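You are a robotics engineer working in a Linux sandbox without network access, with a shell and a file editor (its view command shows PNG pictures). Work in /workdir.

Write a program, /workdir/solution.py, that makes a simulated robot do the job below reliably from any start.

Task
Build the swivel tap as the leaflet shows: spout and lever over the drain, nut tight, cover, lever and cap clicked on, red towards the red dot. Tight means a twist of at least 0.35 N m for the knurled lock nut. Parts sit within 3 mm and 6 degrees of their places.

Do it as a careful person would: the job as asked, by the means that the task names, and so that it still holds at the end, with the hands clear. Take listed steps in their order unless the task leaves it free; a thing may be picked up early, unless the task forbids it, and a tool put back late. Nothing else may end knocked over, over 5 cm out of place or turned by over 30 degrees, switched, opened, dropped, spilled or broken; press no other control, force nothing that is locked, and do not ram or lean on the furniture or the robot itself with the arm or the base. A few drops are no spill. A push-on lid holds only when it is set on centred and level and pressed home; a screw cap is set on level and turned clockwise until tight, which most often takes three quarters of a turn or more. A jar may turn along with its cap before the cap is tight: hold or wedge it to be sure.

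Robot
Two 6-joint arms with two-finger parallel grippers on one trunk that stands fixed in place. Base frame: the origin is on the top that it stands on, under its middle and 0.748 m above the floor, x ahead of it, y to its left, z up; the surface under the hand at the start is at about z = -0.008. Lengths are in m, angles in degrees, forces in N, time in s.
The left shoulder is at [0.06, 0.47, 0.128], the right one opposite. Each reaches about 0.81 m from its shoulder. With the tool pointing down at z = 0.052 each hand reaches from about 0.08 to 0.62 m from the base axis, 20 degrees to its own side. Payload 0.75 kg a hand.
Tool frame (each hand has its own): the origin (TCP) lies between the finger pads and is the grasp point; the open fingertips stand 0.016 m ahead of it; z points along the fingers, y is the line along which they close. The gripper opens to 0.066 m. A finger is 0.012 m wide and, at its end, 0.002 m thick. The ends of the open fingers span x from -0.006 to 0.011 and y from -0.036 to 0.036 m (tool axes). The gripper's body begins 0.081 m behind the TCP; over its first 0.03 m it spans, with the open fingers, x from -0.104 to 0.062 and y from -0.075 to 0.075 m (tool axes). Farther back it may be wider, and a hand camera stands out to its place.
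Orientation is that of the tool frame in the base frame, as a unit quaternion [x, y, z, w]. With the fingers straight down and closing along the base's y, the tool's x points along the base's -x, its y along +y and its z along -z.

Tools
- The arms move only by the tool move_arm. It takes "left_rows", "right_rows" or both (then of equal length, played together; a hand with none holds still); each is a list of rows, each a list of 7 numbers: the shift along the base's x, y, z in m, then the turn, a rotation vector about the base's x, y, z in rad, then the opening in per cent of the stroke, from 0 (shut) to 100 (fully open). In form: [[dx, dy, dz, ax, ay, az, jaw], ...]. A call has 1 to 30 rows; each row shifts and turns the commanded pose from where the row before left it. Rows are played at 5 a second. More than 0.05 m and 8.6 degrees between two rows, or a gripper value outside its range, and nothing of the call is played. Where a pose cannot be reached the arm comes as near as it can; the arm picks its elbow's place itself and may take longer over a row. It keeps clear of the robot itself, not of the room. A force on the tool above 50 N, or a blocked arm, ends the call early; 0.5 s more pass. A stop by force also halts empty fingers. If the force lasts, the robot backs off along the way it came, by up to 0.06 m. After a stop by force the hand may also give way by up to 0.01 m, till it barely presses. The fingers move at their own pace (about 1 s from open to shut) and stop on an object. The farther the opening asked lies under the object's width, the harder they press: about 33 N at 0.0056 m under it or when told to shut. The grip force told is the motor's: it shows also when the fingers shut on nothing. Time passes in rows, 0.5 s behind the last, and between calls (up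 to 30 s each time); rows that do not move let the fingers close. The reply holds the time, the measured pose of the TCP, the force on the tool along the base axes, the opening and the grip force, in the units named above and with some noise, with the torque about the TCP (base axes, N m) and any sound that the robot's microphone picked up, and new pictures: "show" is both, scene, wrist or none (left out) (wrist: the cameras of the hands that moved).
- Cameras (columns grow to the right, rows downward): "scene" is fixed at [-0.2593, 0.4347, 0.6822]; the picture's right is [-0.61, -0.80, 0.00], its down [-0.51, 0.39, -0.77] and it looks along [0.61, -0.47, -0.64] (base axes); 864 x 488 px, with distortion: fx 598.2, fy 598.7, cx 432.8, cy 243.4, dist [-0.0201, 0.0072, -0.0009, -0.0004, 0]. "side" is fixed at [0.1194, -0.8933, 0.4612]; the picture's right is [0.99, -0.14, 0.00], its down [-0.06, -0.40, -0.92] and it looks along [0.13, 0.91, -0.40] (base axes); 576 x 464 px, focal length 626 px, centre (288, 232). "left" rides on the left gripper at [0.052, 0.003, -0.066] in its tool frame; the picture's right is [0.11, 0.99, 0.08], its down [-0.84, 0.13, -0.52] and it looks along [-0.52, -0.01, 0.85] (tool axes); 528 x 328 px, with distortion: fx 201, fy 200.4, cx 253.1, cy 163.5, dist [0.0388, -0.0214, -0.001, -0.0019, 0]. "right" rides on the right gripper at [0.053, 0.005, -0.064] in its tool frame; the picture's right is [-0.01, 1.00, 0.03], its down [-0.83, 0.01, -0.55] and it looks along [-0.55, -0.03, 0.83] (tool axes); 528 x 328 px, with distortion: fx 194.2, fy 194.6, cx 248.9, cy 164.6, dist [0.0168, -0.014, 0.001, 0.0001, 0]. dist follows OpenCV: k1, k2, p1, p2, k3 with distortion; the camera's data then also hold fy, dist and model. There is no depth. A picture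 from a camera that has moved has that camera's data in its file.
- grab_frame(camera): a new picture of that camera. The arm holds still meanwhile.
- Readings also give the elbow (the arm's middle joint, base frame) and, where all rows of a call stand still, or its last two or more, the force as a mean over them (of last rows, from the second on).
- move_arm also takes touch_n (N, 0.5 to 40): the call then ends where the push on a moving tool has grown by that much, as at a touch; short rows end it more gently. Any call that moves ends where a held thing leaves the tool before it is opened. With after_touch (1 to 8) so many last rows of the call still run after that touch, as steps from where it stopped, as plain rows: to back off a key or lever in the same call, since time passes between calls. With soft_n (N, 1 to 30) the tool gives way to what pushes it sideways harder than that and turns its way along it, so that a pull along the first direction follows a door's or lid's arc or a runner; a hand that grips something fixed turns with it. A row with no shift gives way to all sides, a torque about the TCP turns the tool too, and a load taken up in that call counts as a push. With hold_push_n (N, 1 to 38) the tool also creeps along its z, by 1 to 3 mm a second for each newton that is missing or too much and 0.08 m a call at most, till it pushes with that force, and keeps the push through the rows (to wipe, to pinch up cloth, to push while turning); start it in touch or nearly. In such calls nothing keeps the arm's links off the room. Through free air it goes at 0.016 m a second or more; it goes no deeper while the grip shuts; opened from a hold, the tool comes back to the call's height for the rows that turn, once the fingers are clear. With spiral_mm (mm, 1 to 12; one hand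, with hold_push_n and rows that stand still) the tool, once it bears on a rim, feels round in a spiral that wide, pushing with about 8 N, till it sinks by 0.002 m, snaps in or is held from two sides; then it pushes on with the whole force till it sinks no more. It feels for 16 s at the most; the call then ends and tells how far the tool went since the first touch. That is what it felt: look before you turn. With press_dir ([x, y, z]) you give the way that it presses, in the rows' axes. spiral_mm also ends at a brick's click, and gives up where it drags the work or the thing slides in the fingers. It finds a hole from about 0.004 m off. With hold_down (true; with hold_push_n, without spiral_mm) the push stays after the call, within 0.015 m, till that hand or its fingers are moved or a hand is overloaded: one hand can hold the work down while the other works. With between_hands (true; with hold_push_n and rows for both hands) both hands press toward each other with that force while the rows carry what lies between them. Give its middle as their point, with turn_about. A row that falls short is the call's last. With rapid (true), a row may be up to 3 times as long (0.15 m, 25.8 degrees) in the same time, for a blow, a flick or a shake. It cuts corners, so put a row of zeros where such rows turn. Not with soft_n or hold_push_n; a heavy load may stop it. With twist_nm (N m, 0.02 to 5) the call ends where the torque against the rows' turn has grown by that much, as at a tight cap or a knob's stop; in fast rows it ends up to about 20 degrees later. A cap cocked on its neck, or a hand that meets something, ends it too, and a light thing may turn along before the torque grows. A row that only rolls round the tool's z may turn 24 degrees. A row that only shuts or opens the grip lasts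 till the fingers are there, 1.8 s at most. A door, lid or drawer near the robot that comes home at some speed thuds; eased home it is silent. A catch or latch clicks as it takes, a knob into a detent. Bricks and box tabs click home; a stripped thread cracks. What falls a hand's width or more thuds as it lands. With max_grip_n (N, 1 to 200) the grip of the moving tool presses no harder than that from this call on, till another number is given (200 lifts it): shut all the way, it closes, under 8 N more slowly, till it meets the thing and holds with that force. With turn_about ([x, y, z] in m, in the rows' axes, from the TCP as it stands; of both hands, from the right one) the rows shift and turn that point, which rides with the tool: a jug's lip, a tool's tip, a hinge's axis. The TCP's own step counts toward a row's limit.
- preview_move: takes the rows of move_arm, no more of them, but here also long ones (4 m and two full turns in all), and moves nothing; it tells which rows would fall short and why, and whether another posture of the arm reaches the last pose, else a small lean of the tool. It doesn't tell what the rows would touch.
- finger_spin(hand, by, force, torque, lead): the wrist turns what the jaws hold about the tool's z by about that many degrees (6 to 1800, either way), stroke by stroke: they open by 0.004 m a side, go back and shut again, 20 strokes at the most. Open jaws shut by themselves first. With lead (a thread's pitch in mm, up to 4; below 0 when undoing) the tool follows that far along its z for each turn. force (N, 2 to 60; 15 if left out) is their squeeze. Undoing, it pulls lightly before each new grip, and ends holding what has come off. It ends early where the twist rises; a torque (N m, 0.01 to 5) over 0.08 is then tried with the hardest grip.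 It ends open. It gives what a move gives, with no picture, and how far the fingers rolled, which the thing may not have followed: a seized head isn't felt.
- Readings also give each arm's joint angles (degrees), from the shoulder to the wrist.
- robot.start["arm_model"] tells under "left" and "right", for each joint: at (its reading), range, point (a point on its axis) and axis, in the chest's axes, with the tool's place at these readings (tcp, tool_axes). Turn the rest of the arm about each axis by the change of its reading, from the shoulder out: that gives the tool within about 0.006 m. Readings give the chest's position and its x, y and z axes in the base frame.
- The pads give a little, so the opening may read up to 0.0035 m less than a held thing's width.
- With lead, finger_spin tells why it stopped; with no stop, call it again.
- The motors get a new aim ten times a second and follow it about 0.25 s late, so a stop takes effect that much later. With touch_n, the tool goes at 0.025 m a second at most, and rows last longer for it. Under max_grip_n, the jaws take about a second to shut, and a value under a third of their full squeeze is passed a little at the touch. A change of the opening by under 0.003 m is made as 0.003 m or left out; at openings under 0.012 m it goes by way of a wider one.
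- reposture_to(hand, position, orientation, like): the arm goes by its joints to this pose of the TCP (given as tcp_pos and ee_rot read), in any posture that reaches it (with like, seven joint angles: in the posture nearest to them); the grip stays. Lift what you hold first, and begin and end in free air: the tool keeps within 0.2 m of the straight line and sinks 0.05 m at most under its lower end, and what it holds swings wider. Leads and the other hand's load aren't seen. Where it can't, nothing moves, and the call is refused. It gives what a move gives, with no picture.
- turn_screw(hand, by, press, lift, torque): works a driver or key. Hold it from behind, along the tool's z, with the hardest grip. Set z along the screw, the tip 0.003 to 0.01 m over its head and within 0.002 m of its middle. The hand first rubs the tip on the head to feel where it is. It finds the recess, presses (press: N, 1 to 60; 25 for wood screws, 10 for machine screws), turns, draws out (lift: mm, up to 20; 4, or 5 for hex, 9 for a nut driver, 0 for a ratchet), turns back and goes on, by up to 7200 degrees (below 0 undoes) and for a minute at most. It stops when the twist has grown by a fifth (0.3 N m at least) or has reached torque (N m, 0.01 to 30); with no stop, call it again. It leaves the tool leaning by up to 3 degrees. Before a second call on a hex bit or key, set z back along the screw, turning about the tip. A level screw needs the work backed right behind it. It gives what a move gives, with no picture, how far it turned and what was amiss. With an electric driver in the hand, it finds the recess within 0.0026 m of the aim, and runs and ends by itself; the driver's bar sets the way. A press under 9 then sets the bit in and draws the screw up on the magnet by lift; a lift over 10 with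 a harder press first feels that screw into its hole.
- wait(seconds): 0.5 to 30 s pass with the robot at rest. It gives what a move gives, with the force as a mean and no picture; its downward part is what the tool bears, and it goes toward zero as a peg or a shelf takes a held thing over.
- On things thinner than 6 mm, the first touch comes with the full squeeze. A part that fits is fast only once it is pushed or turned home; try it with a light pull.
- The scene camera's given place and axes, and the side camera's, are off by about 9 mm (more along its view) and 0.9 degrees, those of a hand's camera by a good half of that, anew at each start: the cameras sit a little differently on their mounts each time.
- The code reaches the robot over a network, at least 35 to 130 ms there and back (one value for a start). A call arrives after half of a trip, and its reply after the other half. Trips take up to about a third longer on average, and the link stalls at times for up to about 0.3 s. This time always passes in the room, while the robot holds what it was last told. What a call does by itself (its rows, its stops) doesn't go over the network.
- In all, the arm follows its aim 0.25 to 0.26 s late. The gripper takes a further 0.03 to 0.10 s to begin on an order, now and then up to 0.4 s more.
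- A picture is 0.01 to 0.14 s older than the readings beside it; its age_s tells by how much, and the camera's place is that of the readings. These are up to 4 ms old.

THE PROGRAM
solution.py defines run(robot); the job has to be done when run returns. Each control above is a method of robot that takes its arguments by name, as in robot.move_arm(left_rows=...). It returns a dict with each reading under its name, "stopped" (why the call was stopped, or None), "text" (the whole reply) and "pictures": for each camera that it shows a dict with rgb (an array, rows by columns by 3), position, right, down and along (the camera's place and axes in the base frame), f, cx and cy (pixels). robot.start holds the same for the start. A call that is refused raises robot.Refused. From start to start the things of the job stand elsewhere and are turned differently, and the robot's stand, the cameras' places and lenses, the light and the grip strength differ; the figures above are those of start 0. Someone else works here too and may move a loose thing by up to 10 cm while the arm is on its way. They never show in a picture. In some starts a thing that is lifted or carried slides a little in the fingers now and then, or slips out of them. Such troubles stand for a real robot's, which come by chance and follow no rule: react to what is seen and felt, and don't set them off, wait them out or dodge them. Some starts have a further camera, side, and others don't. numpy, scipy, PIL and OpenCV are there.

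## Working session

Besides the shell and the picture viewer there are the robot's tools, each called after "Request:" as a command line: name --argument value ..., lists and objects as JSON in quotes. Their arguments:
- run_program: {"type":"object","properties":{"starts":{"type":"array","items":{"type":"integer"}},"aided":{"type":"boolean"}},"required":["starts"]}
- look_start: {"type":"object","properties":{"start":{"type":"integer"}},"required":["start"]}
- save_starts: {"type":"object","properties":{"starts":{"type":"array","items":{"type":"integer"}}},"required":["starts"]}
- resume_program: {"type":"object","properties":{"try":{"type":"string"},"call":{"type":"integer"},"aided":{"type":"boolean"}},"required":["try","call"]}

Start 0 reads:
time_s: 0.0
left_tcp_pos: [0.3102, 0.1705, 0.255]
left_ee_rot: [0.002, 1.0, 0.008, -0.007]
left_wrist_force: [-0.3, -0.7, 0.3]
left_wrist_torque: [0.03, 0.03, -0.01]
left_width: 0.066
left_finger_force: 0.0
left_joint angles: [50.1, 7.2, 0.0, 75.8, 0.1, 98.3, 49.8]
left_elbow: [0.1219, 0.3961, 0.418]
right_tcp_pos: [0.342, -0.0822, 0.2532]
right_ee_rot: [-0.005, 1.0, -0.01, -0.007]
right_wrist_force: [-0.8, 0.5, -0.8]
right_wrist_torque: [-0.04, 0.01, -0.02]
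right_width: 0.066
right_finger_force: 0.1
right_joint angles: [53.9, 29.3, 0.0, 42.7, 0.0, 109.4, 53.3]
right_elbow: [0.1769, -0.3089, 0.3601]
chest position: [-0.0, -0.0002, 0.1278]
chest axes: [[1.0, 0.0001, 0.0], [-0.0001, 1.0, 0.0], [0.0, 0.0, 1.0]]
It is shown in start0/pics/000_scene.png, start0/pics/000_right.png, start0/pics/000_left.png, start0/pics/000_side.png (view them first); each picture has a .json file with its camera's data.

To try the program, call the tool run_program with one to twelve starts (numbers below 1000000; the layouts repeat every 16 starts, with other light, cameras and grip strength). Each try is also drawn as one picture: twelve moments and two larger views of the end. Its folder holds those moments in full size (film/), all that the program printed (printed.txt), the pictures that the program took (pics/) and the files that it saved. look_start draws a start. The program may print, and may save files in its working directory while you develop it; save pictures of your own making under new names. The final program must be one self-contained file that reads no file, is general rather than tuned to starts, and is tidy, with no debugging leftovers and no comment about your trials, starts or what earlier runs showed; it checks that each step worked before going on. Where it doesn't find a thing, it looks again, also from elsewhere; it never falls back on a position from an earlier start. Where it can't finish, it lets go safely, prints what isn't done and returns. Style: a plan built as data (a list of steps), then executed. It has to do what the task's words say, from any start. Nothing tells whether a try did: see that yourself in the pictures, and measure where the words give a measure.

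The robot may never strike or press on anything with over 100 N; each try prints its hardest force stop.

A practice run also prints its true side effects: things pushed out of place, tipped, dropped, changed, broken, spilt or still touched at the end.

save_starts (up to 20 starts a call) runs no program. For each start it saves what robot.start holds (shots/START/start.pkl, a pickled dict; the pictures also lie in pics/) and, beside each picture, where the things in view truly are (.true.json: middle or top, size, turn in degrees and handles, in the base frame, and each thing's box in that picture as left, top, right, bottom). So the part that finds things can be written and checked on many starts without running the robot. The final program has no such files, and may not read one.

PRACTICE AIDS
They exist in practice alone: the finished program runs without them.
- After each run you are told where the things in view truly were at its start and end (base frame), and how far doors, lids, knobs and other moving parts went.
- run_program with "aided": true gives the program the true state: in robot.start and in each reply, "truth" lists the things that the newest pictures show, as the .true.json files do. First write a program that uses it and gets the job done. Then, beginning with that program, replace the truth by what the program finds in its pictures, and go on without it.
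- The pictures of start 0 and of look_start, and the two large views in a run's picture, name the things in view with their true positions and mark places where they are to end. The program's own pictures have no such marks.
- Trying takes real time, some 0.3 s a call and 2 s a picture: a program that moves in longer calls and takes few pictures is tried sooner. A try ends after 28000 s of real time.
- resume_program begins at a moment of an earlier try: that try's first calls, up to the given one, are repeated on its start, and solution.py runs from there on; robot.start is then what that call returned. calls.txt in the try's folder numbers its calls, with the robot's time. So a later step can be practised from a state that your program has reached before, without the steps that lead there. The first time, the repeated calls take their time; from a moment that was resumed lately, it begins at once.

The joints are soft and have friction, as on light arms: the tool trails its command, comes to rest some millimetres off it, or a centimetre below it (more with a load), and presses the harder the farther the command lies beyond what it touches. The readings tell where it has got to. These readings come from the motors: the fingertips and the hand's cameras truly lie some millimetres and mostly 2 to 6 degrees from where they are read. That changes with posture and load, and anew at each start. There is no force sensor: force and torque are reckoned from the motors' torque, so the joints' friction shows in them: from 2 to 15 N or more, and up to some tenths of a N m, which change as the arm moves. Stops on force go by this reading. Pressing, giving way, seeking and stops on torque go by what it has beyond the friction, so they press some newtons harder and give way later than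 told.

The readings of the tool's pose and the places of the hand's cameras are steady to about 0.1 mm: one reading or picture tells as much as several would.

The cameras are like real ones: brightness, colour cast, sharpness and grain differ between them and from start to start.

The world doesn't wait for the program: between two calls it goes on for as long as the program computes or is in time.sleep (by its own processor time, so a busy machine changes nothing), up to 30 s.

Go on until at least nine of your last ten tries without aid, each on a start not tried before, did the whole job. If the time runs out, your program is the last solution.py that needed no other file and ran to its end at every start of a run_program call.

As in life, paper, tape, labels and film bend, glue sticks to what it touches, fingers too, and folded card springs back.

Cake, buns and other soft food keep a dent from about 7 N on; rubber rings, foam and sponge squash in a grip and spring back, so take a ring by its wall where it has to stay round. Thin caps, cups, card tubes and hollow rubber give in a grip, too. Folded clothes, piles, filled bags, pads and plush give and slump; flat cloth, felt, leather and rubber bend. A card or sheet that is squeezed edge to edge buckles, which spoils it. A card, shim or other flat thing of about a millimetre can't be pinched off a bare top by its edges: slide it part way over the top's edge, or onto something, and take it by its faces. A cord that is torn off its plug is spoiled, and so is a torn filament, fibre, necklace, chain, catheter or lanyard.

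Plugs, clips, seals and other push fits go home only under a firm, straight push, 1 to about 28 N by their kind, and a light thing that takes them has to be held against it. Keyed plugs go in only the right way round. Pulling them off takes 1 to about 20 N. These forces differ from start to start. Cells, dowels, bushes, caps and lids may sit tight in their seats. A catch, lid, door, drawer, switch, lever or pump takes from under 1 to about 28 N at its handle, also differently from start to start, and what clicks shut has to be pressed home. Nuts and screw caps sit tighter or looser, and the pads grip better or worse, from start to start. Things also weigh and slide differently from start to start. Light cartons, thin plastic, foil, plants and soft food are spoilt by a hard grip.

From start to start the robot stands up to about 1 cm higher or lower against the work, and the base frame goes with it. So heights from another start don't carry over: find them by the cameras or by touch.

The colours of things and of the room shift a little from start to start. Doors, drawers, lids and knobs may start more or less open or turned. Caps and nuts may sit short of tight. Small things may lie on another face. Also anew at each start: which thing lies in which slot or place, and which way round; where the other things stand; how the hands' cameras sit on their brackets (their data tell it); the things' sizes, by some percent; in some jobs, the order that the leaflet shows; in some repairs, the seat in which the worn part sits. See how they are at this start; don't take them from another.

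```bash
cd /workdir; ls -laR . | head -50; cat start0/pics/*.json
```

```text
.:
total 16
drwxr-xr-x  4 agent agent 4096 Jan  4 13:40 .
drwxr-xr-x 22 root  root  4096 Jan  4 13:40 ..
drwxr-xr-x  2 agent agent 4096 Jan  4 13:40 pics
drwxr-xr-x  3 agent agent 4096 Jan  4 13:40 start0

./pics:
total 8
drwxr-xr-x 2 agent agent 4096 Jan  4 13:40 .
drwxr-xr-x 4 agent agent 4096 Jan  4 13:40 ..

./start0:
total 12
drwxr-xr-x 3 agent agent 4096 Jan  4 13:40 .
drwxr-xr-x 4 agent agent 4096 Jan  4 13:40 ..
drwxr-xr-x 2 agent agent 4096 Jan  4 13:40 pics

./start0/pics:
total 1372
drwxr-xr-x 2 agent agent   4096 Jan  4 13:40 .
drwxr-xr-x 3 agent agent   4096 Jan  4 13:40 ..
-rw-r--r-- 1 agent agent    275 Jan  1  1970 000_left.json
-rw-r--r-- 1 agent agent 228084 Jan  1  1970 000_left.png
-rw-r--r-- 1 agent agent    276 Jan  1  1970 000_right.json
-rw-r--r-- 1 agent agent 258246 Jan  1  1970 000_right.png
-rw-r--r-- 1 agent agent    280 Jan  1  1970 000_scene.json
-rw-r--r-- 1 agent agent 472023 Jan  1  1970 000_scene.png
-rw-r--r-- 1 agent agent    199 Jan  1  1970 000_side.json
-rw-r--r-- 1 agent agent 410782 Jan  1  1970 000_side.png
{"position": [0.2587, 0.1726, 0.32], "right": [-0.1045, 0.9927, -0.0612], "down": [0.8519, 0.121, 0.5094], "along": [0.5131, 0.0011, -0.8584], "f": 201.0, "cx": 253.1, "cy": 163.5, "fy": 200.4, "dist": [0.0388, -0.0214, -0.001, -0.0019, 0], "model": "radial", "age_s": 0.127}{"position": [0.2902, -0.0773, 0.3183], "right": [0.0003, 0.9986, -0.0542], "down": [0.8403, 0.0292, 0.5413], "along": [0.5421, -0.0457, -0.8391], "f": 194.2, "cx": 248.9, "cy": 164.6, "fy": 194.6, "dist": [0.0168, -0.014, 0.001, 0.0001, 0], "model": "radial", "age_s": 0.107}{"position": [-0.2593, 0.4347, 0.6822], "right": [-0.6058, -0.7956, 0.0], "down": [-0.5098, 0.3882, -0.7677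], "along": [0.6108, -0.4651, -0.6408], "f": 598.2, "cx": 432.8, "cy": 243.4, "fy": 598.7, "dist": [-0.0201, 0.0072, -0.0009, -0.0004, 0], "model": "radial", "age_s": 0.128}{"position": [0.1194, -0.8933, 0.4612], "right": [0.9902, -0.1396, 0.0], "down": [-0.0562, -0.3985, -0.9154], "along": [0.1278, 0.9065, -0.4025], "f": 625.7, "cx": 288.0, "cy": 232.0, "age_s": 0.132}
```

View /workdir/start0/pics/000_scene.png

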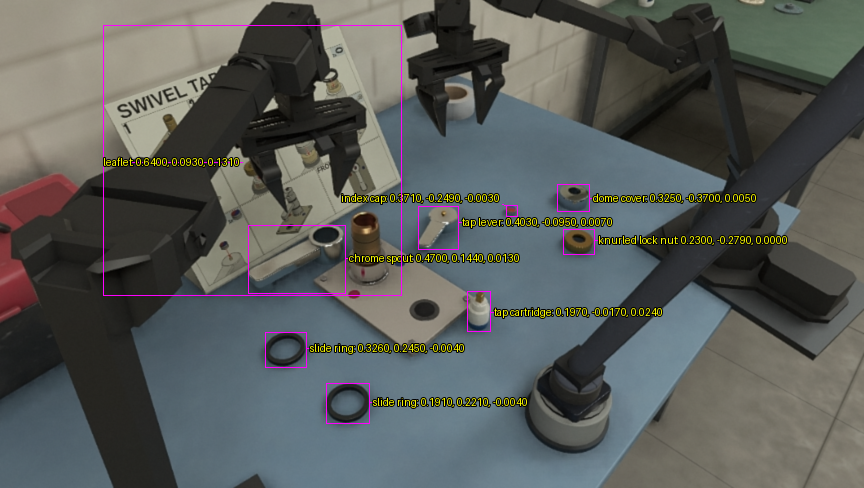

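View /workdir/start0/pics/000_right.png

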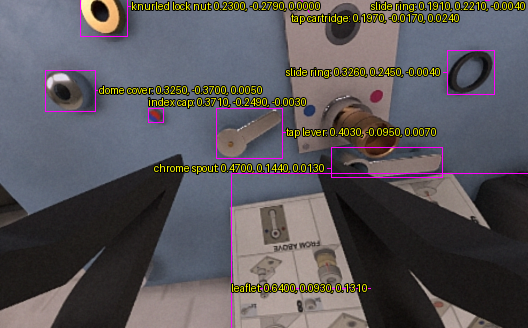

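View /workdir/start0/pics/000_left.png

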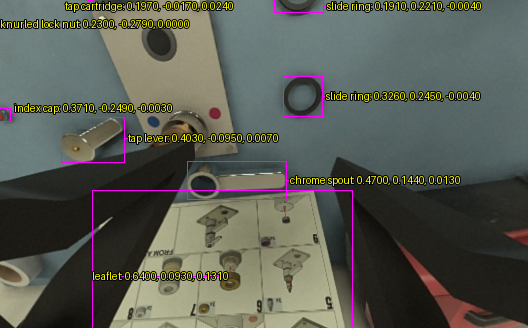

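View /workdir/start0/pics/000_side.png

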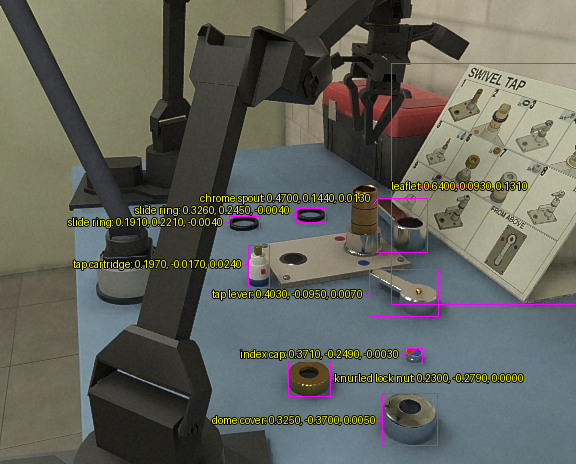

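Request:
save_starts --starts '[0,1,2,3,4,5,6,7,8,9,10,11,12,13,14,15]'

```text
shots/0: start.pkl, pics/000_scene.true.json, pics/000_right.true.json, pics/000_left.true.json, pics/000_side.true.json
shots/1: start.pkl, pics/000_scene.true.json, pics/000_right.true.json, pics/000_left.true.json, pics/000_side.true.json
shots/2: start.pkl, pics/000_scene.true.json, pics/000_right.true.json, pics/000_left.true.json, pics/000_side.true.json
shots/3: start.pkl, pics/000_scene.true.json, pics/000_right.true.json, pics/000_left.true.json, pics/000_side.true.json
shots/4: start.pkl, pics/000_scene.true.json, pics/000_right.true.json, pics/000_left.true.json, pics/000_side.true.json
shots/5: start.pkl, pics/000_scene.true.json, pics/000_right.true.json, pics/000_left.true.json, pics/000_side.true.json
shots/6: start.pkl, pics/000_scene.true.json, pics/000_right.true.json, pics/000_left.true.json, pics/000_side.true.json
shots/7: start.pkl, pics/000_scene.true.json, pics/000_right.true.json, pics/000_left.true.json, pics/000_side.true.json
shots/8: start.pkl, pics/000_scene.true.json, pics/000_right.true.json, pics/000_left.true.json, pics/000_side.true.json
shots/9: start.pkl, pics/000_scene.true.json, pics/000_right.true.json, pics/000_left.true.json, pics/000_side.true.json
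shots/10: start.pkl, pics/000_scene.true.json, pics/000_right.true.json, pics/000_left.true.json, pics/000_side.true.json
shots/11: start.pkl, pics/000_scene.true.json, pics/000_right.true.json, pics/000_left.true.json, pics/000_side.true.json
shots/12: start.pkl, pics/000_scene.true.json, pics/000_right.true.json, pics/000_left.true.json, pics/000_side.true.json
shots/13: start.pkl, pics/000_scene.true.json, pics/000_right.true.json, pics/000_left.true.json, pics/000_side.true.json
shots/14: start.pkl, pics/000_scene.true.json, pics/000_right.true.json, pics/000_left.true.json, pics/000_side.true.json
shots/15: start.pkl, pics/000_scene.true.json, pics/000_right.true.json, pics/000_left.true.json, pics/000_side.true.json
```

```bash
cd /workdir; ls shots/0/pics; cat shots/0/pics/000_scene.true.json; echo; python3 -c "
import pickle,numpy as np
d=pickle.load(open('shots/0/start.pkl','rb'))
for k,v in d.items():
    if k=='pictures':
        for c,p in v.items(): print(c,{a:(b if a!='rgb' else b.shape) for a,b in p.items()})
    else: print(k,v)
"; nproc; free -g; python3 -V; pip list 2>/dev/null
```

```text
000_left.json
000_left.png
000_left.true.json
000_right.json
000_right.png
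000_right.true.json
000_scene.json
000_scene.png
000_scene.true.json
000_side.json
000_side.png
000_side.true.json
{"time_s": 0.0, "things": [{"name": "slide ring", "centre": [0.326, 0.245, -0.004], "size": [0.058, 0.058, 0.009], "yaw": 76.0, "tilt": 0, "foot_top_z": [-0.008, 0.0], "box": [265, 332, 306, 367]}, {"name": "chrome spout", "centre": [0.47, 0.144, 0.013], "size": [0.058, 0.174, 0.043], "yaw": -174.0, "tilt": 0, "foot_top_z": [-0.008, 0.035], "box": [248, 225, 345, 293]}, {"name": "slide ring", "centre": [0.191, 0.221, -0.004], "size": [0.058, 0.058, 0.009], "yaw": 60.0, "tilt": 0, "foot_top_z": [-0.008, 0.0], "box": [326, 383, 369, 423]}, {"name": "tap cartridge", "centre": [0.197, -0.017, 0.024], "size": [0.032, 0.036, 0.064], "yaw": 19.0, "tilt": 0, "foot_top_z": [-0.008, 0.056], "box": [467, 291, 490, 331]}, {"name": "knurled lock nut", "centre": [0.23, -0.279, 0.0], "size": [0.05, 0.049, 0.016], "yaw": -34.0, "tilt": 0, "foot_top_z": [-0.008, 0.008], "box": [563, 229, 594, 254]}, {"name": "dome cover", "centre": [0.325, -0.37, 0.005], "size": [0.058, 0.058, 0.026], "yaw": 65.0, "tilt": 0, "foot_top_z": [-0.008, 0.018], "box": [557, 184, 589, 211]}, {"name": "tap lever", "centre": [0.403, -0.095, 0.007], "size": [0.054, 0.121, 0.03], "yaw": -150.0, "tilt": 0, "foot_top_z": [-0.008, 0.022], "box": [418, 206, 458, 249]}, {"name": "index cap", "centre": [0.371, -0.249, -0.003], "size": [0.02, 0.02, 0.01], "yaw": -52.0, "tilt": 0, "foot_top_z": [-0.008, 0.002], "box": [506, 205, 517, 216]}, {"name": "leaflet", "centre": [0.64, 0.093, 0.131], "size": [0.441, 0.202, 0.279], "yaw": -81.0, "tilt": 0, "foot_top_z": [-0.008, 0.271], "box": [103, 25, 401, 295]}]}
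stopped None
text time_s: 0.0
left_tcp_pos: [0.3102, 0.1705, 0.255]
left_ee_rot: [0.002, 1.0, 0.008, -0.007]
left_wrist_force: [-0.3, -0.7, 0.3]
left_wrist_torque: [0.03, 0.03, -0.01]
left_width: 0.066
left_finger_force: 0.0
left_joint angles: [50.1, 7.2, 0.0, 75.8, 0.1, 98.3, 49.8]
left_elbow: [0.1219, 0.3961, 0.418]
right_tcp_pos: [0.342, -0.0822, 0.2532]
right_ee_rot: [-0.005, 1.0, -0.01, -0.007]
right_wrist_force: [-0.8, 0.5, -0.8]
right_wrist_torque: [-0.04, 0.01, -0.02]
right_width: 0.066
right_finger_force: 0.1
right_joint angles: [53.9, 29.3, 0.0, 42.7, 0.0, 109.4, 53.3]
right_elbow: [0.1769, -0.3089, 0.3601]
chest position: [-0.0, -0.0002, 0.1278]
chest axes: [[1.0, 0.0001, 0.0], [-0.0001, 1.0, 0.0], [0.0, 0.0, 1.0]]
time_s 0.0
left_tcp_pos [0.3102, 0.1705, 0.255]
left_ee_rot [0.002, 1.0, 0.008, -0.007]
left_wrist_force [-0.3, -0.7, 0.3]
left_wrist_torque [0.03, 0.03, -0.01]
left_width 0.066
left_finger_force 0.0
left_joint angles [50.1, 7.2, 0.0, 75.8, 0.1, 98.3, 49.8]
left_elbow [0.1219, 0.3961, 0.418]
right_tcp_pos [0.342, -0.0822, 0.2532]
right_ee_rot [-0.005, 1.0, -0.01, -0.007]
right_wrist_force [-0.8, 0.5, -0.8]
right_wrist_torque [-0.04, 0.01, -0.02]
right_width 0.066
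right_finger_force 0.1
right_joint angles [53.9, 29.3, 0.0, 42.7, 0.0, 109.4, 53.3]
right_elbow [0.1769, -0.3089, 0.3601]
chest position [-0.0, -0.0002, 0.1278]
chest axes [[1.0, 0.0001, 0.0], [-0.0001, 1.0, 0.0], [0.0, 0.0, 1.0]]
scene {'position': array([-0.2593,  0.4347,  0.6822]), 'right': array([-0.6058, -0.7956,  0.    ]), 'down': array([-0.5098,  0.3882, -0.7677]), 'along': array([ 0.6108, -0.4651, -0.6408]), 'f': 598.2, 'cx': 432.8, 'cy': 243.4, 'fy': 598.7, 'dist': array([-0.0201,  0.0072, -0.0009, -0.0004,  0.    ]), 'model': 'radial', 'age_s': 0.128, 'rgb': (488, 864, 3)}
right {'position': array([ 0.2902, -0.0773,  0.3183]), 'right': array([ 3.000e-04,  9.986e-01, -5.420e-02]), 'down': array([0.8403, 0.0292, 0.5413]), 'along': array([ 0.5421, -0.0457, -0.8391]), 'f': 194.2, 'cx': 248.9, 'cy': 164.6, 'fy': 194.6, 'dist': array([ 0.0168, -0.014 ,  0.001 ,  0.0001,  0.    ]), 'model': 'radial', 'age_s': 0.107, 'rgb': (328, 528, 3)}
left {'position': array([0.2587, 0.1726, 0.32  ]), 'right': array([-0.1045,  0.9927, -0.0612]), 'down': array([0.8519, 0.121 , 0.5094]), 'along': array([ 0.5131,  0.0011, -0.8584]), 'f': 201.0, 'cx': 253.1, 'cy': 163.5, 'fy': 200.4, 'dist': array([ 0.0388, -0.0214, -0.001 , -0.0019,  0.    ]), 'model': 'radial', 'age_s': 0.127, 'rgb': (328, 528, 3)}
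side {'position': array([ 0.1194, -0.8933,  0.4612]), 'right': array([ 0.9902, -0.1396,  0.    ]), 'down': array([-0.0562, -0.3985, -0.9154]), 'along': array([ 0.1278,  0.9065, -0.4025]), 'f': 625.7, 'cx': 288.0, 'cy': 232.0, 'age_s': 0.132, 'rgb': (464, 576, 3)}
arm_model {'left': {'at': [50.11, 7.22, 0.0, 75.76, 0.06, 98.27, 49.85], 'range': [[-175.0, 175.0], [-104.0, 70.0], [0.0, 0.0], [2.0, 178.0], [-175.0, 175.0], [-105.0, 126.0], [-175.0, 175.0]], 'point': [[0.06, 0.47, -0.048], [0.06, 0.47, 0.0], [0.06, 0.47, 0.0], [0.1221, 0.3957, 0.2902], [0.2494, 0.2434, 0.3146], [0.3131, 0.1673, 0.3268], [0.3115, 0.169, 0.2221]], 'axis': [[0.0, 0.0, -1.0], [0.7672, 0.6414, 0.0], [0.0, 0.0, 0.0], [0.7672, 0.6414, 0.0], [-0.6366, 0.7615, -0.1221], [0.7673, 0.6413, -0.001], [0.0148, -0.0161, 0.9998]], 'slides': [False, False, False, False, False, False, False], 'tcp': [0.3102, 0.1705, 0.1271], 'tool_axes': [[-0.9999, 0.0038, 0.0141], [0.004, 0.9999, 0.0161], [-0.014, 0.0161, -0.9998]]}, 'right': {'at': [53.94, 29.35, 0.0, 42.7, 0.04, 109.38, 53.3], 'range': [[-175.0, 175.0], [-104.0, 70.0], [0.0, 0.0], [2.0, 178.0], [-175.0, 175.0], [-105.0, 126.0], [-175.0, 175.0]], 'point': [[0.06, -0.47, -0.048], [0.06, -0.47, 0.0], [0.06, -0.47, 0.0], [0.1771, -0.3092, 0.2323], [0.2891, -0.1553, 0.294], [0.3451, -0.0784, 0.3248], [0.3435, -0.0805, 0.2201]], 'axis': [[0.0, 0.0, 1.0], [-0.8084, 0.5886, 0.0], [0.0, 0.0, 0.0], [-0.8084, 0.5886, 0.0], [0.5599, 0.7691, 0.3081], [-0.8086, 0.5884, 0.0006], [-0.0152, -0.0198, -0.9997]], 'slides': [False, False, False, False, False, False, False], 'tcp': [0.3421, -0.0824, 0.1251], 'tool_axes': [[-0.9998, -0.0105, 0.0146], [-0.0108, 0.9997, -0.0197], [-0.0144, -0.0198, -0.9997]]}}
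2
               total        used        free      shared  buff/cache   available
Mem:               3           0           3           0           0           3
Swap:              0           0           0
Python 3.13.15
```

```bash
cd /workdir; python3 -c "
import numpy, scipy, cv2, PIL; print(numpy.__version__, scipy.__version__, cv2.__version__, PIL.__version__)
import importlib
for m in ['torch','sklearn','skimage','matplotlib','numba','jax']:
    print(m, importlib.util.find_spec(m) is not None)
"; which gcc g++ cc clang; python3 -c "
from PIL import Image
import numpy as np
for g in range(4):
    ims=[np.array(Image.open(f'shots/{i}/pics/000_scene.png'))[:,:,:3] for i in range(g*4,g*4+4)]
    Image.fromarray(np.vstack([np.hstack(ims[:2]),np.hstack(ims[2:])])).save(f'pics/sc{g}.png')
"; python3 -c "
import json
for i in range(16):
    d={}
    for c in ['scene','left','right','side']:
        for t in json.load(open(f'shots/{i}/pics/000_{c}.true.json'))['things']:
            d[(t['name'],tuple(t['centre']))]=t
    print(i)
    for k,t in sorted(d.items()): print('  ',{a:b for a,b in t.items() if a!='box'})
" | head -70
```

```text
2.3.5 1.16.1 4.12.0 12.3.0
torch False
sklearn False
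skimage False
matplotlib False
numba False
jax False
0
   {'name': 'chrome spout', 'centre': [0.47, 0.144, 0.013], 'size': [0.058, 0.174, 0.043], 'yaw': -174.0, 'tilt': 0, 'foot_top_z': [-0.008, 0.035]}
   {'name': 'dome cover', 'centre': [0.325, -0.37, 0.005], 'size': [0.058, 0.058, 0.026], 'yaw': 65.0, 'tilt': 0, 'foot_top_z': [-0.008, 0.018]}
   {'name': 'index cap', 'centre': [0.371, -0.249, -0.003], 'size': [0.02, 0.02, 0.01], 'yaw': -52.0, 'tilt': 0, 'foot_top_z': [-0.008, 0.002]}
   {'name': 'knurled lock nut', 'centre': [0.23, -0.279, 0.0], 'size': [0.05, 0.049, 0.016], 'yaw': -34.0, 'tilt': 0, 'foot_top_z': [-0.008, 0.008]}
   {'name': 'leaflet', 'centre': [0.64, 0.093, 0.131], 'size': [0.441, 0.202, 0.279], 'yaw': -81.0, 'tilt': 0, 'foot_top_z': [-0.008, 0.271]}
   {'name': 'slide ring', 'centre': [0.191, 0.221, -0.004], 'size': [0.058, 0.058, 0.009], 'yaw': 60.0, 'tilt': 0, 'foot_top_z': [-0.008, 0.0]}
   {'name': 'slide ring', 'centre': [0.326, 0.245, -0.004], 'size': [0.058, 0.058, 0.009], 'yaw': 76.0, 'tilt': 0, 'foot_top_z': [-0.008, 0.0]}
   {'name': 'tap cartridge', 'centre': [0.197, -0.017, 0.024], 'size': [0.032, 0.036, 0.064], 'yaw': 19.0, 'tilt': 0, 'foot_top_z': [-0.008, 0.056]}
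   {'name': 'tap lever', 'centre': [0.403, -0.095, 0.007], 'size': [0.054, 0.121, 0.03], 'yaw': -150.0, 'tilt': 0, 'foot_top_z': [-0.008, 0.022]}
1
   {'name': 'chrome spout', 'centre': [0.385, -0.091, 0.014], 'size': [0.056, 0.169, 0.042], 'yaw': 172.0, 'tilt': 0, 'foot_top_z': [-0.007, 0.035]}
   {'name': 'dome cover', 'centre': [0.113, -0.305, 0.006], 'size': [0.057, 0.057, 0.026], 'yaw': -176.0, 'tilt': 0, 'foot_top_z': [-0.007, 0.019]}
   {'name': 'duct tape', 'centre': [0.566, -0.433, 0.019], 'size': [0.122, 0.122, 0.051], 'yaw': -115.0, 'tilt': 0, 'foot_top_z': [-0.007, 0.044]}
   {'name': 'index cap', 'centre': [0.205, -0.036, -0.002], 'size': [0.02, 0.02, 0.01], 'yaw': 56.0, 'tilt': 0, 'foot_top_z': [-0.007, 0.003]}
   {'name': 'knurled lock nut', 'centre': [0.23, -0.33, 0.001], 'size': [0.049, 0.048, 0.016], 'yaw': 120.0, 'tilt': 0, 'foot_top_z': [-0.007, 0.009]}
   {'name': 'plumbing toolbox', 'centre': [0.712, 0.508, 0.059], 'size': [0.428, 0.222, 0.132], 'yaw': -96.0, 'tilt': 0, 'foot_top_z': [-0.007, 0.125]}
   {'name': 'plumbing toolbox lid', 'centre': [0.711, 0.508, 0.172], 'handles': [[0.599, 0.519, 0.133]], 'moves': 'turns', 'axis': [0.1, 1.0, 0.0], 'pivot': [0.825, 0.497, 0.127], 'now': -0.0, 'shut_open': [0.0, 105.0]}
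   {'name': 'slide ring', 'centre': [0.068, 0.179, -0.002], 'size': [0.056, 0.056, 0.008], 'yaw': 104.0, 'tilt': 0, 'foot_top_z': [-0.007, 0.002]}
   {'name': 'slide ring', 'centre': [0.295, 0.434, -0.002], 'size': [0.056, 0.056, 0.008], 'yaw': 24.0, 'tilt': 0, 'foot_top_z': [-0.007, 0.002]}
   {'name': 'tap cartridge', 'centre': [0.311, 0.25, 0.025], 'size': [0.031, 0.035, 0.062], 'yaw': -107.0, 'tilt': 0, 'foot_top_z': [-0.007, 0.056]}
   {'name': 'tap lever', 'centre': [0.438, 0.23, 0.008], 'size': [0.052, 0.118, 0.029], 'yaw': -57.0, 'tilt': 0, 'foot_top_z': [-0.007, 0.023]}
2
   {'name': 'chrome spout', 'centre': [0.425, 0.273, 0.01], 'size': [0.052, 0.157, 0.039], 'yaw': 180.0, 'tilt': 0, 'foot_top_z': [-0.009, 0.03]}
   {'name': 'dome cover', 'centre': [0.116, -0.216, 0.003], 'size': [0.053, 0.053, 0.024], 'yaw': 13.0, 'tilt': 0, 'foot_top_z': [-0.009, 0.015]}
   {'name': 'index cap', 'centre': [0.237, -0.415, -0.004], 'size': [0.018, 0.018, 0.009], 'yaw': -105.0, 'tilt': 0, 'foot_top_z': [-0.009, 0.0]}
   {'name': 'knurled lock nut', 'centre': [0.265, -0.295, -0.002], 'size': [0.045, 0.044, 0.014], 'yaw': -82.0, 'tilt': 0, 'foot_top_z': [-0.009, 0.006]}
   {'name': 'leaflet', 'centre': [0.601, -0.066, 0.121], 'size': [0.411, 0.189, 0.26], 'yaw': -95.0, 'tilt': 0, 'foot_top_z': [-0.009, 0.251]}
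   {'name': 'slide ring', 'centre': [0.112, 0.246, -0.005], 'size': [0.052, 0.052, 0.008], 'yaw': 78.0, 'tilt': 0, 'foot_top_z': [-0.009, -0.001]}
   {'name': 'slide ring', 'centre': [0.333, 0.157, -0.005], 'size': [0.052, 0.052, 0.008], 'yaw': -50.0, 'tilt': 0, 'foot_top_z': [-0.009, -0.001]}
   {'name': 'tap cartridge', 'centre': [0.407, -0.126, 0.02], 'size': [0.029, 0.032, 0.058], 'yaw': -31.0, 'tilt': 0, 'foot_top_z': [-0.009, 0.049]}
   {'name': 'tap lever', 'centre': [0.272, -0.116, 0.005], 'size': [0.048, 0.109, 0.027], 'yaw': 155.0, 'tilt': 0, 'foot_top_z': [-0.009, 0.018]}
3
   {'name': 'chrome spout', 'centre': [0.255, 0.269, 0.015], 'size': [0.058, 0.175, 0.043], 'yaw': 82.0, 'tilt': 0, 'foot_top_z': [-0.007, 0.036]}
   {'name': 'dome cover', 'centre': [0.297, -0.337, 0.006], 'size': [0.059, 0.059, 0.027], 'yaw': -138.0, 'tilt': 0, 'foot_top_z': [-0.007, 0.02]}
   {'name': 'index cap', 'centre': [0.166, -0.314, -0.002], 'size': [0.021, 0.021, 0.01], 'yaw': 146.0, 'tilt': 0, 'foot_top_z': [-0.007, 0.003]}
   {'name': 'knurled lock nut', 'centre': [0.096, -0.2, 0.001], 'size': [0.051, 0.05, 0.016], 'yaw': 50.0, 'tilt': 0, 'foot_top_z': [-0.007, 0.009]}
   {'name': 'leaflet', 'centre': [0.549, -0.109, 0.131], 'size': [0.438, 0.201, 0.276], 'yaw': -81.0, 'tilt': 0, 'foot_top_z': [-0.007, 0.269]}
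   {'name': 'plumbing toolbox lid', 'centre': [0.616, 0.42, 0.171], 'handles': [[0.503, 0.418, 0.132]], 'moves': 'turns', 'axis': [-0.02, 1.0, 0.0], 'pivot': [0.73, 0.422, 0.126], 'now': -0.0, 'shut_open': [0.0, 105.0]}
   {'name': 'slide ring', 'centre': [0.087, 0.131, -0.003], 'size': [0.058, 0.058, 0.009], 'yaw': -87.0, 'tilt': 0, 'foot_top_z': [-0.007, 0.002]}
   {'name': 'slide ring', 'centre': [0.122, 0.328, -0.003], 'size': [0.058, 0.058, 0.009], 'yaw': 150.0, 'tilt': 0, 'foot_top_z': [-0.007, 0.002]}
   {'name': 'tap cartridge', 'centre': [0.085, 0.048, 0.025], 'size': [0.032, 0.036, 0.065], 'yaw': 111.0, 'tilt': 0, 'foot_top_z': [-0.007, 0.058]}
   {'name': 'tap lever', 'centre': [0.233, -0.233, 0.008], 'size': [0.054, 0.122, 0.03], 'yaw': 33.0, 'tilt': 0, 'foot_top_z': [-0.007, 0.023]}
4
   {'name': 'chrome spout', 'centre': [0.234, 0.309, 0.016], 'size': [0.05, 0.151, 0.037], 'yaw': 168.0, 'tilt': 0, 'foot_top_z': [-0.003, 0.034]}
   {'name': 'dome cover', 'centre': [0.322, -0.098, 0.008], 'size': [0.051, 0.051, 0.023], 'yaw': -18.0, 'tilt': 0, 'foot_top_z': [-0.003, 0.02]}
   {'name': 'index cap', 'centre': [0.139, -0.089, 0.001], 'size': [0.018, 0.018, 0.009], 'yaw': -19.0, 'tilt': 0, 'foot_top_z': [-0.003, 0.006]}
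   {'name': 'knurled lock nut', 'centre': [0.375, -0.282, 0.004], 'size': [0.044, 0.043, 0.014], 'yaw': -115.0, 'tilt': 0, 'foot_top_z': [-0.003, 0.011]}
   {'name': 'leaflet', 'centre': [0.658, -0.009, 0.138], 'size': [0.448, 0.205, 0.283], 'yaw': -92.0, 'tilt': 0, 'foot_top_z': [-0.003, 0.28]}
   {'name': 'slide ring', 'centre': [0.157, -0.034, 0.001], 'size': [0.05, 0.05, 0.007], 'yaw': 33.0, 'tilt': 0, 'foot_top_z': [-0.003, 0.004]}
   {'name': 'slide ring', 'centre': [0.319, 0.325, 0.001], 'size': [0.05, 0.05, 0.007], 'yaw': 128.0, 'tilt': 0, 'foot_top_z': [-0.003, 0.004]}
   {'name': 'tap cartridge', 'centre': [0.478, 0.081, 0.025], 'size': [0.028, 0.031, 0.056], 'yaw': 133.0, 'tilt': 0, 'foot_top_z': [-0.003, 0.053]}
   {'name': 'tap lever', 'centre': [0.402, 0.156, 0.01], 'size': [0.047, 0.105, 0.026], 'yaw': -36.0, 'tilt': 0, 'foot_top_z': [-0.003, 0.023]}
5
   {'name': 'chrome spout', 'centre': [0.262, 0.389, 0.011], 'size': [0.051, 0.152, 0.038], 'yaw': -34.0, 'tilt': 0, 'foot_top_z': [-0.008, 0.029]}
   {'name': 'dome cover', 'centre': [0.225, -0.127, 0.003], 'size': [0.051, 0.051, 0.023], 'yaw': -137.0, 'tilt': 0, 'foot_top_z': [-0.008, 0.015]}
   {'name': 'index cap', 'centre': [0.517, -0.189, -0.004], 'size': [0.018, 0.018, 0.009], 'yaw': -154.0, 'tilt': 0, 'foot_top_z': [-0.008, 0.001]}
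   {'name': 'knurled lock nut', 'centre': [0.261, -0.361, -0.001], 'size': [0.044, 0.043, 0.014], 'yaw': 80.0, 'tilt': 0, 'foot_top_z': [-0.008, 0.006]}
   {'name': 'leaflet', 'centre': [0.64, 0.067, 0.12], 'size': [0.407, 0.186, 0.257], 'yaw': -89.0, 'tilt': 0, 'foot_top_z': [-0.008, 0.249]}
   {'name': 'slide ring', 'centre': [0.152, 0.122, -0.005], 'size': [0.051, 0.051, 0.008], 'yaw': 60.0, 'tilt': 0, 'foot_top_z': [-0.008, -0.001]}
   {'name': 'slide ring', 'centre': [0.383, 0.17, -0.005], 'size': [0.051, 0.051, 0.008], 'yaw': 20.0, 'tilt': 0, 'foot_top_z': [-0.008, -0.001]}
   {'name': 'tap cartridge', 'centre': [0.379, -0.092, 0.02], 'size': [0.028, 0.032, 0.056], 'yaw': 33.0, 'tilt': 0, 'foot_top_z': [-0.008, 0.048]}
   {'name': 'tap lever', 'centre': [0.35, -0.177, 0.005], 'size': [0.047, 0.106, 0.026], 'yaw': 75.0, 'tilt': 0, 'foot_top_z': [-0.008, 0.018]}
6
   {'name': 'chrome spout', 'centre': [0.396, 0.451, 0.012], 'size': [0.054, 0.163, 0.04], 'yaw': 89.0, 'tilt': 0, 'foot_top_z': [-0.008, 0.033]}
   {'name': 'dome cover', 'centre': [0.439, -0.255, 0.005], 'size': [0.055, 0.055, 0.025], 'yaw': -103.0, 'tilt': 0, 'foot_top_z': [-0.008, 0.017]}
   {'name': 'index cap', 'centre': [0.333, 0.006, -0.003], 'size': [0.019, 0.019, 0.01], 'yaw': -8.0, 'tilt': 0, 'foot_top_z': [-0.008, 0.002]}
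   {'name': 'knurled lock nut', 'centre': [0.229, -0.284, 0.0], 'size': [0.047, 0.046, 0.015], 'yaw': 61.0, 'tilt': 0, 'foot_top_z': [-0.008, 0.007]}
   {'name': 'slide ring', 'centre': [0.241, 0.352, -0.004], 'size': [0.054, 0.054, 0.008], 'yaw': 91.0, 'tilt': 0, 'foot_top_z': [-0.008, 0.0]}
   {'name': 'slide ring', 'centre': [0.43, 0.321, -0.004], 'size': [0.054, 0.054, 0.008], 'yaw': -74.0, 'tilt': 0, 'foot_top_z': [-0.008, 0.0]}which: no gcc in (/usr/local/sbin:/usr/local/bin:/usr/sbin:/usr/bin:/sbin:/bin)
which: no g++ in (/usr/local/sbin:/usr/local/bin:/usr/sbin:/usr/bin:/sbin:/bin)
which: no cc in (/usr/local/sbin:/usr/local/bin:/usr/sbin:/usr/bin:/sbin:/bin)
which: no clang in (/usr/local/sbin:/usr/local/bin:/usr/sbin:/usr/bin:/sbin:/bin)
Exception ignored on flushing sys.stdout:
BrokenPipeError: [Errno 32] Broken pipe
```

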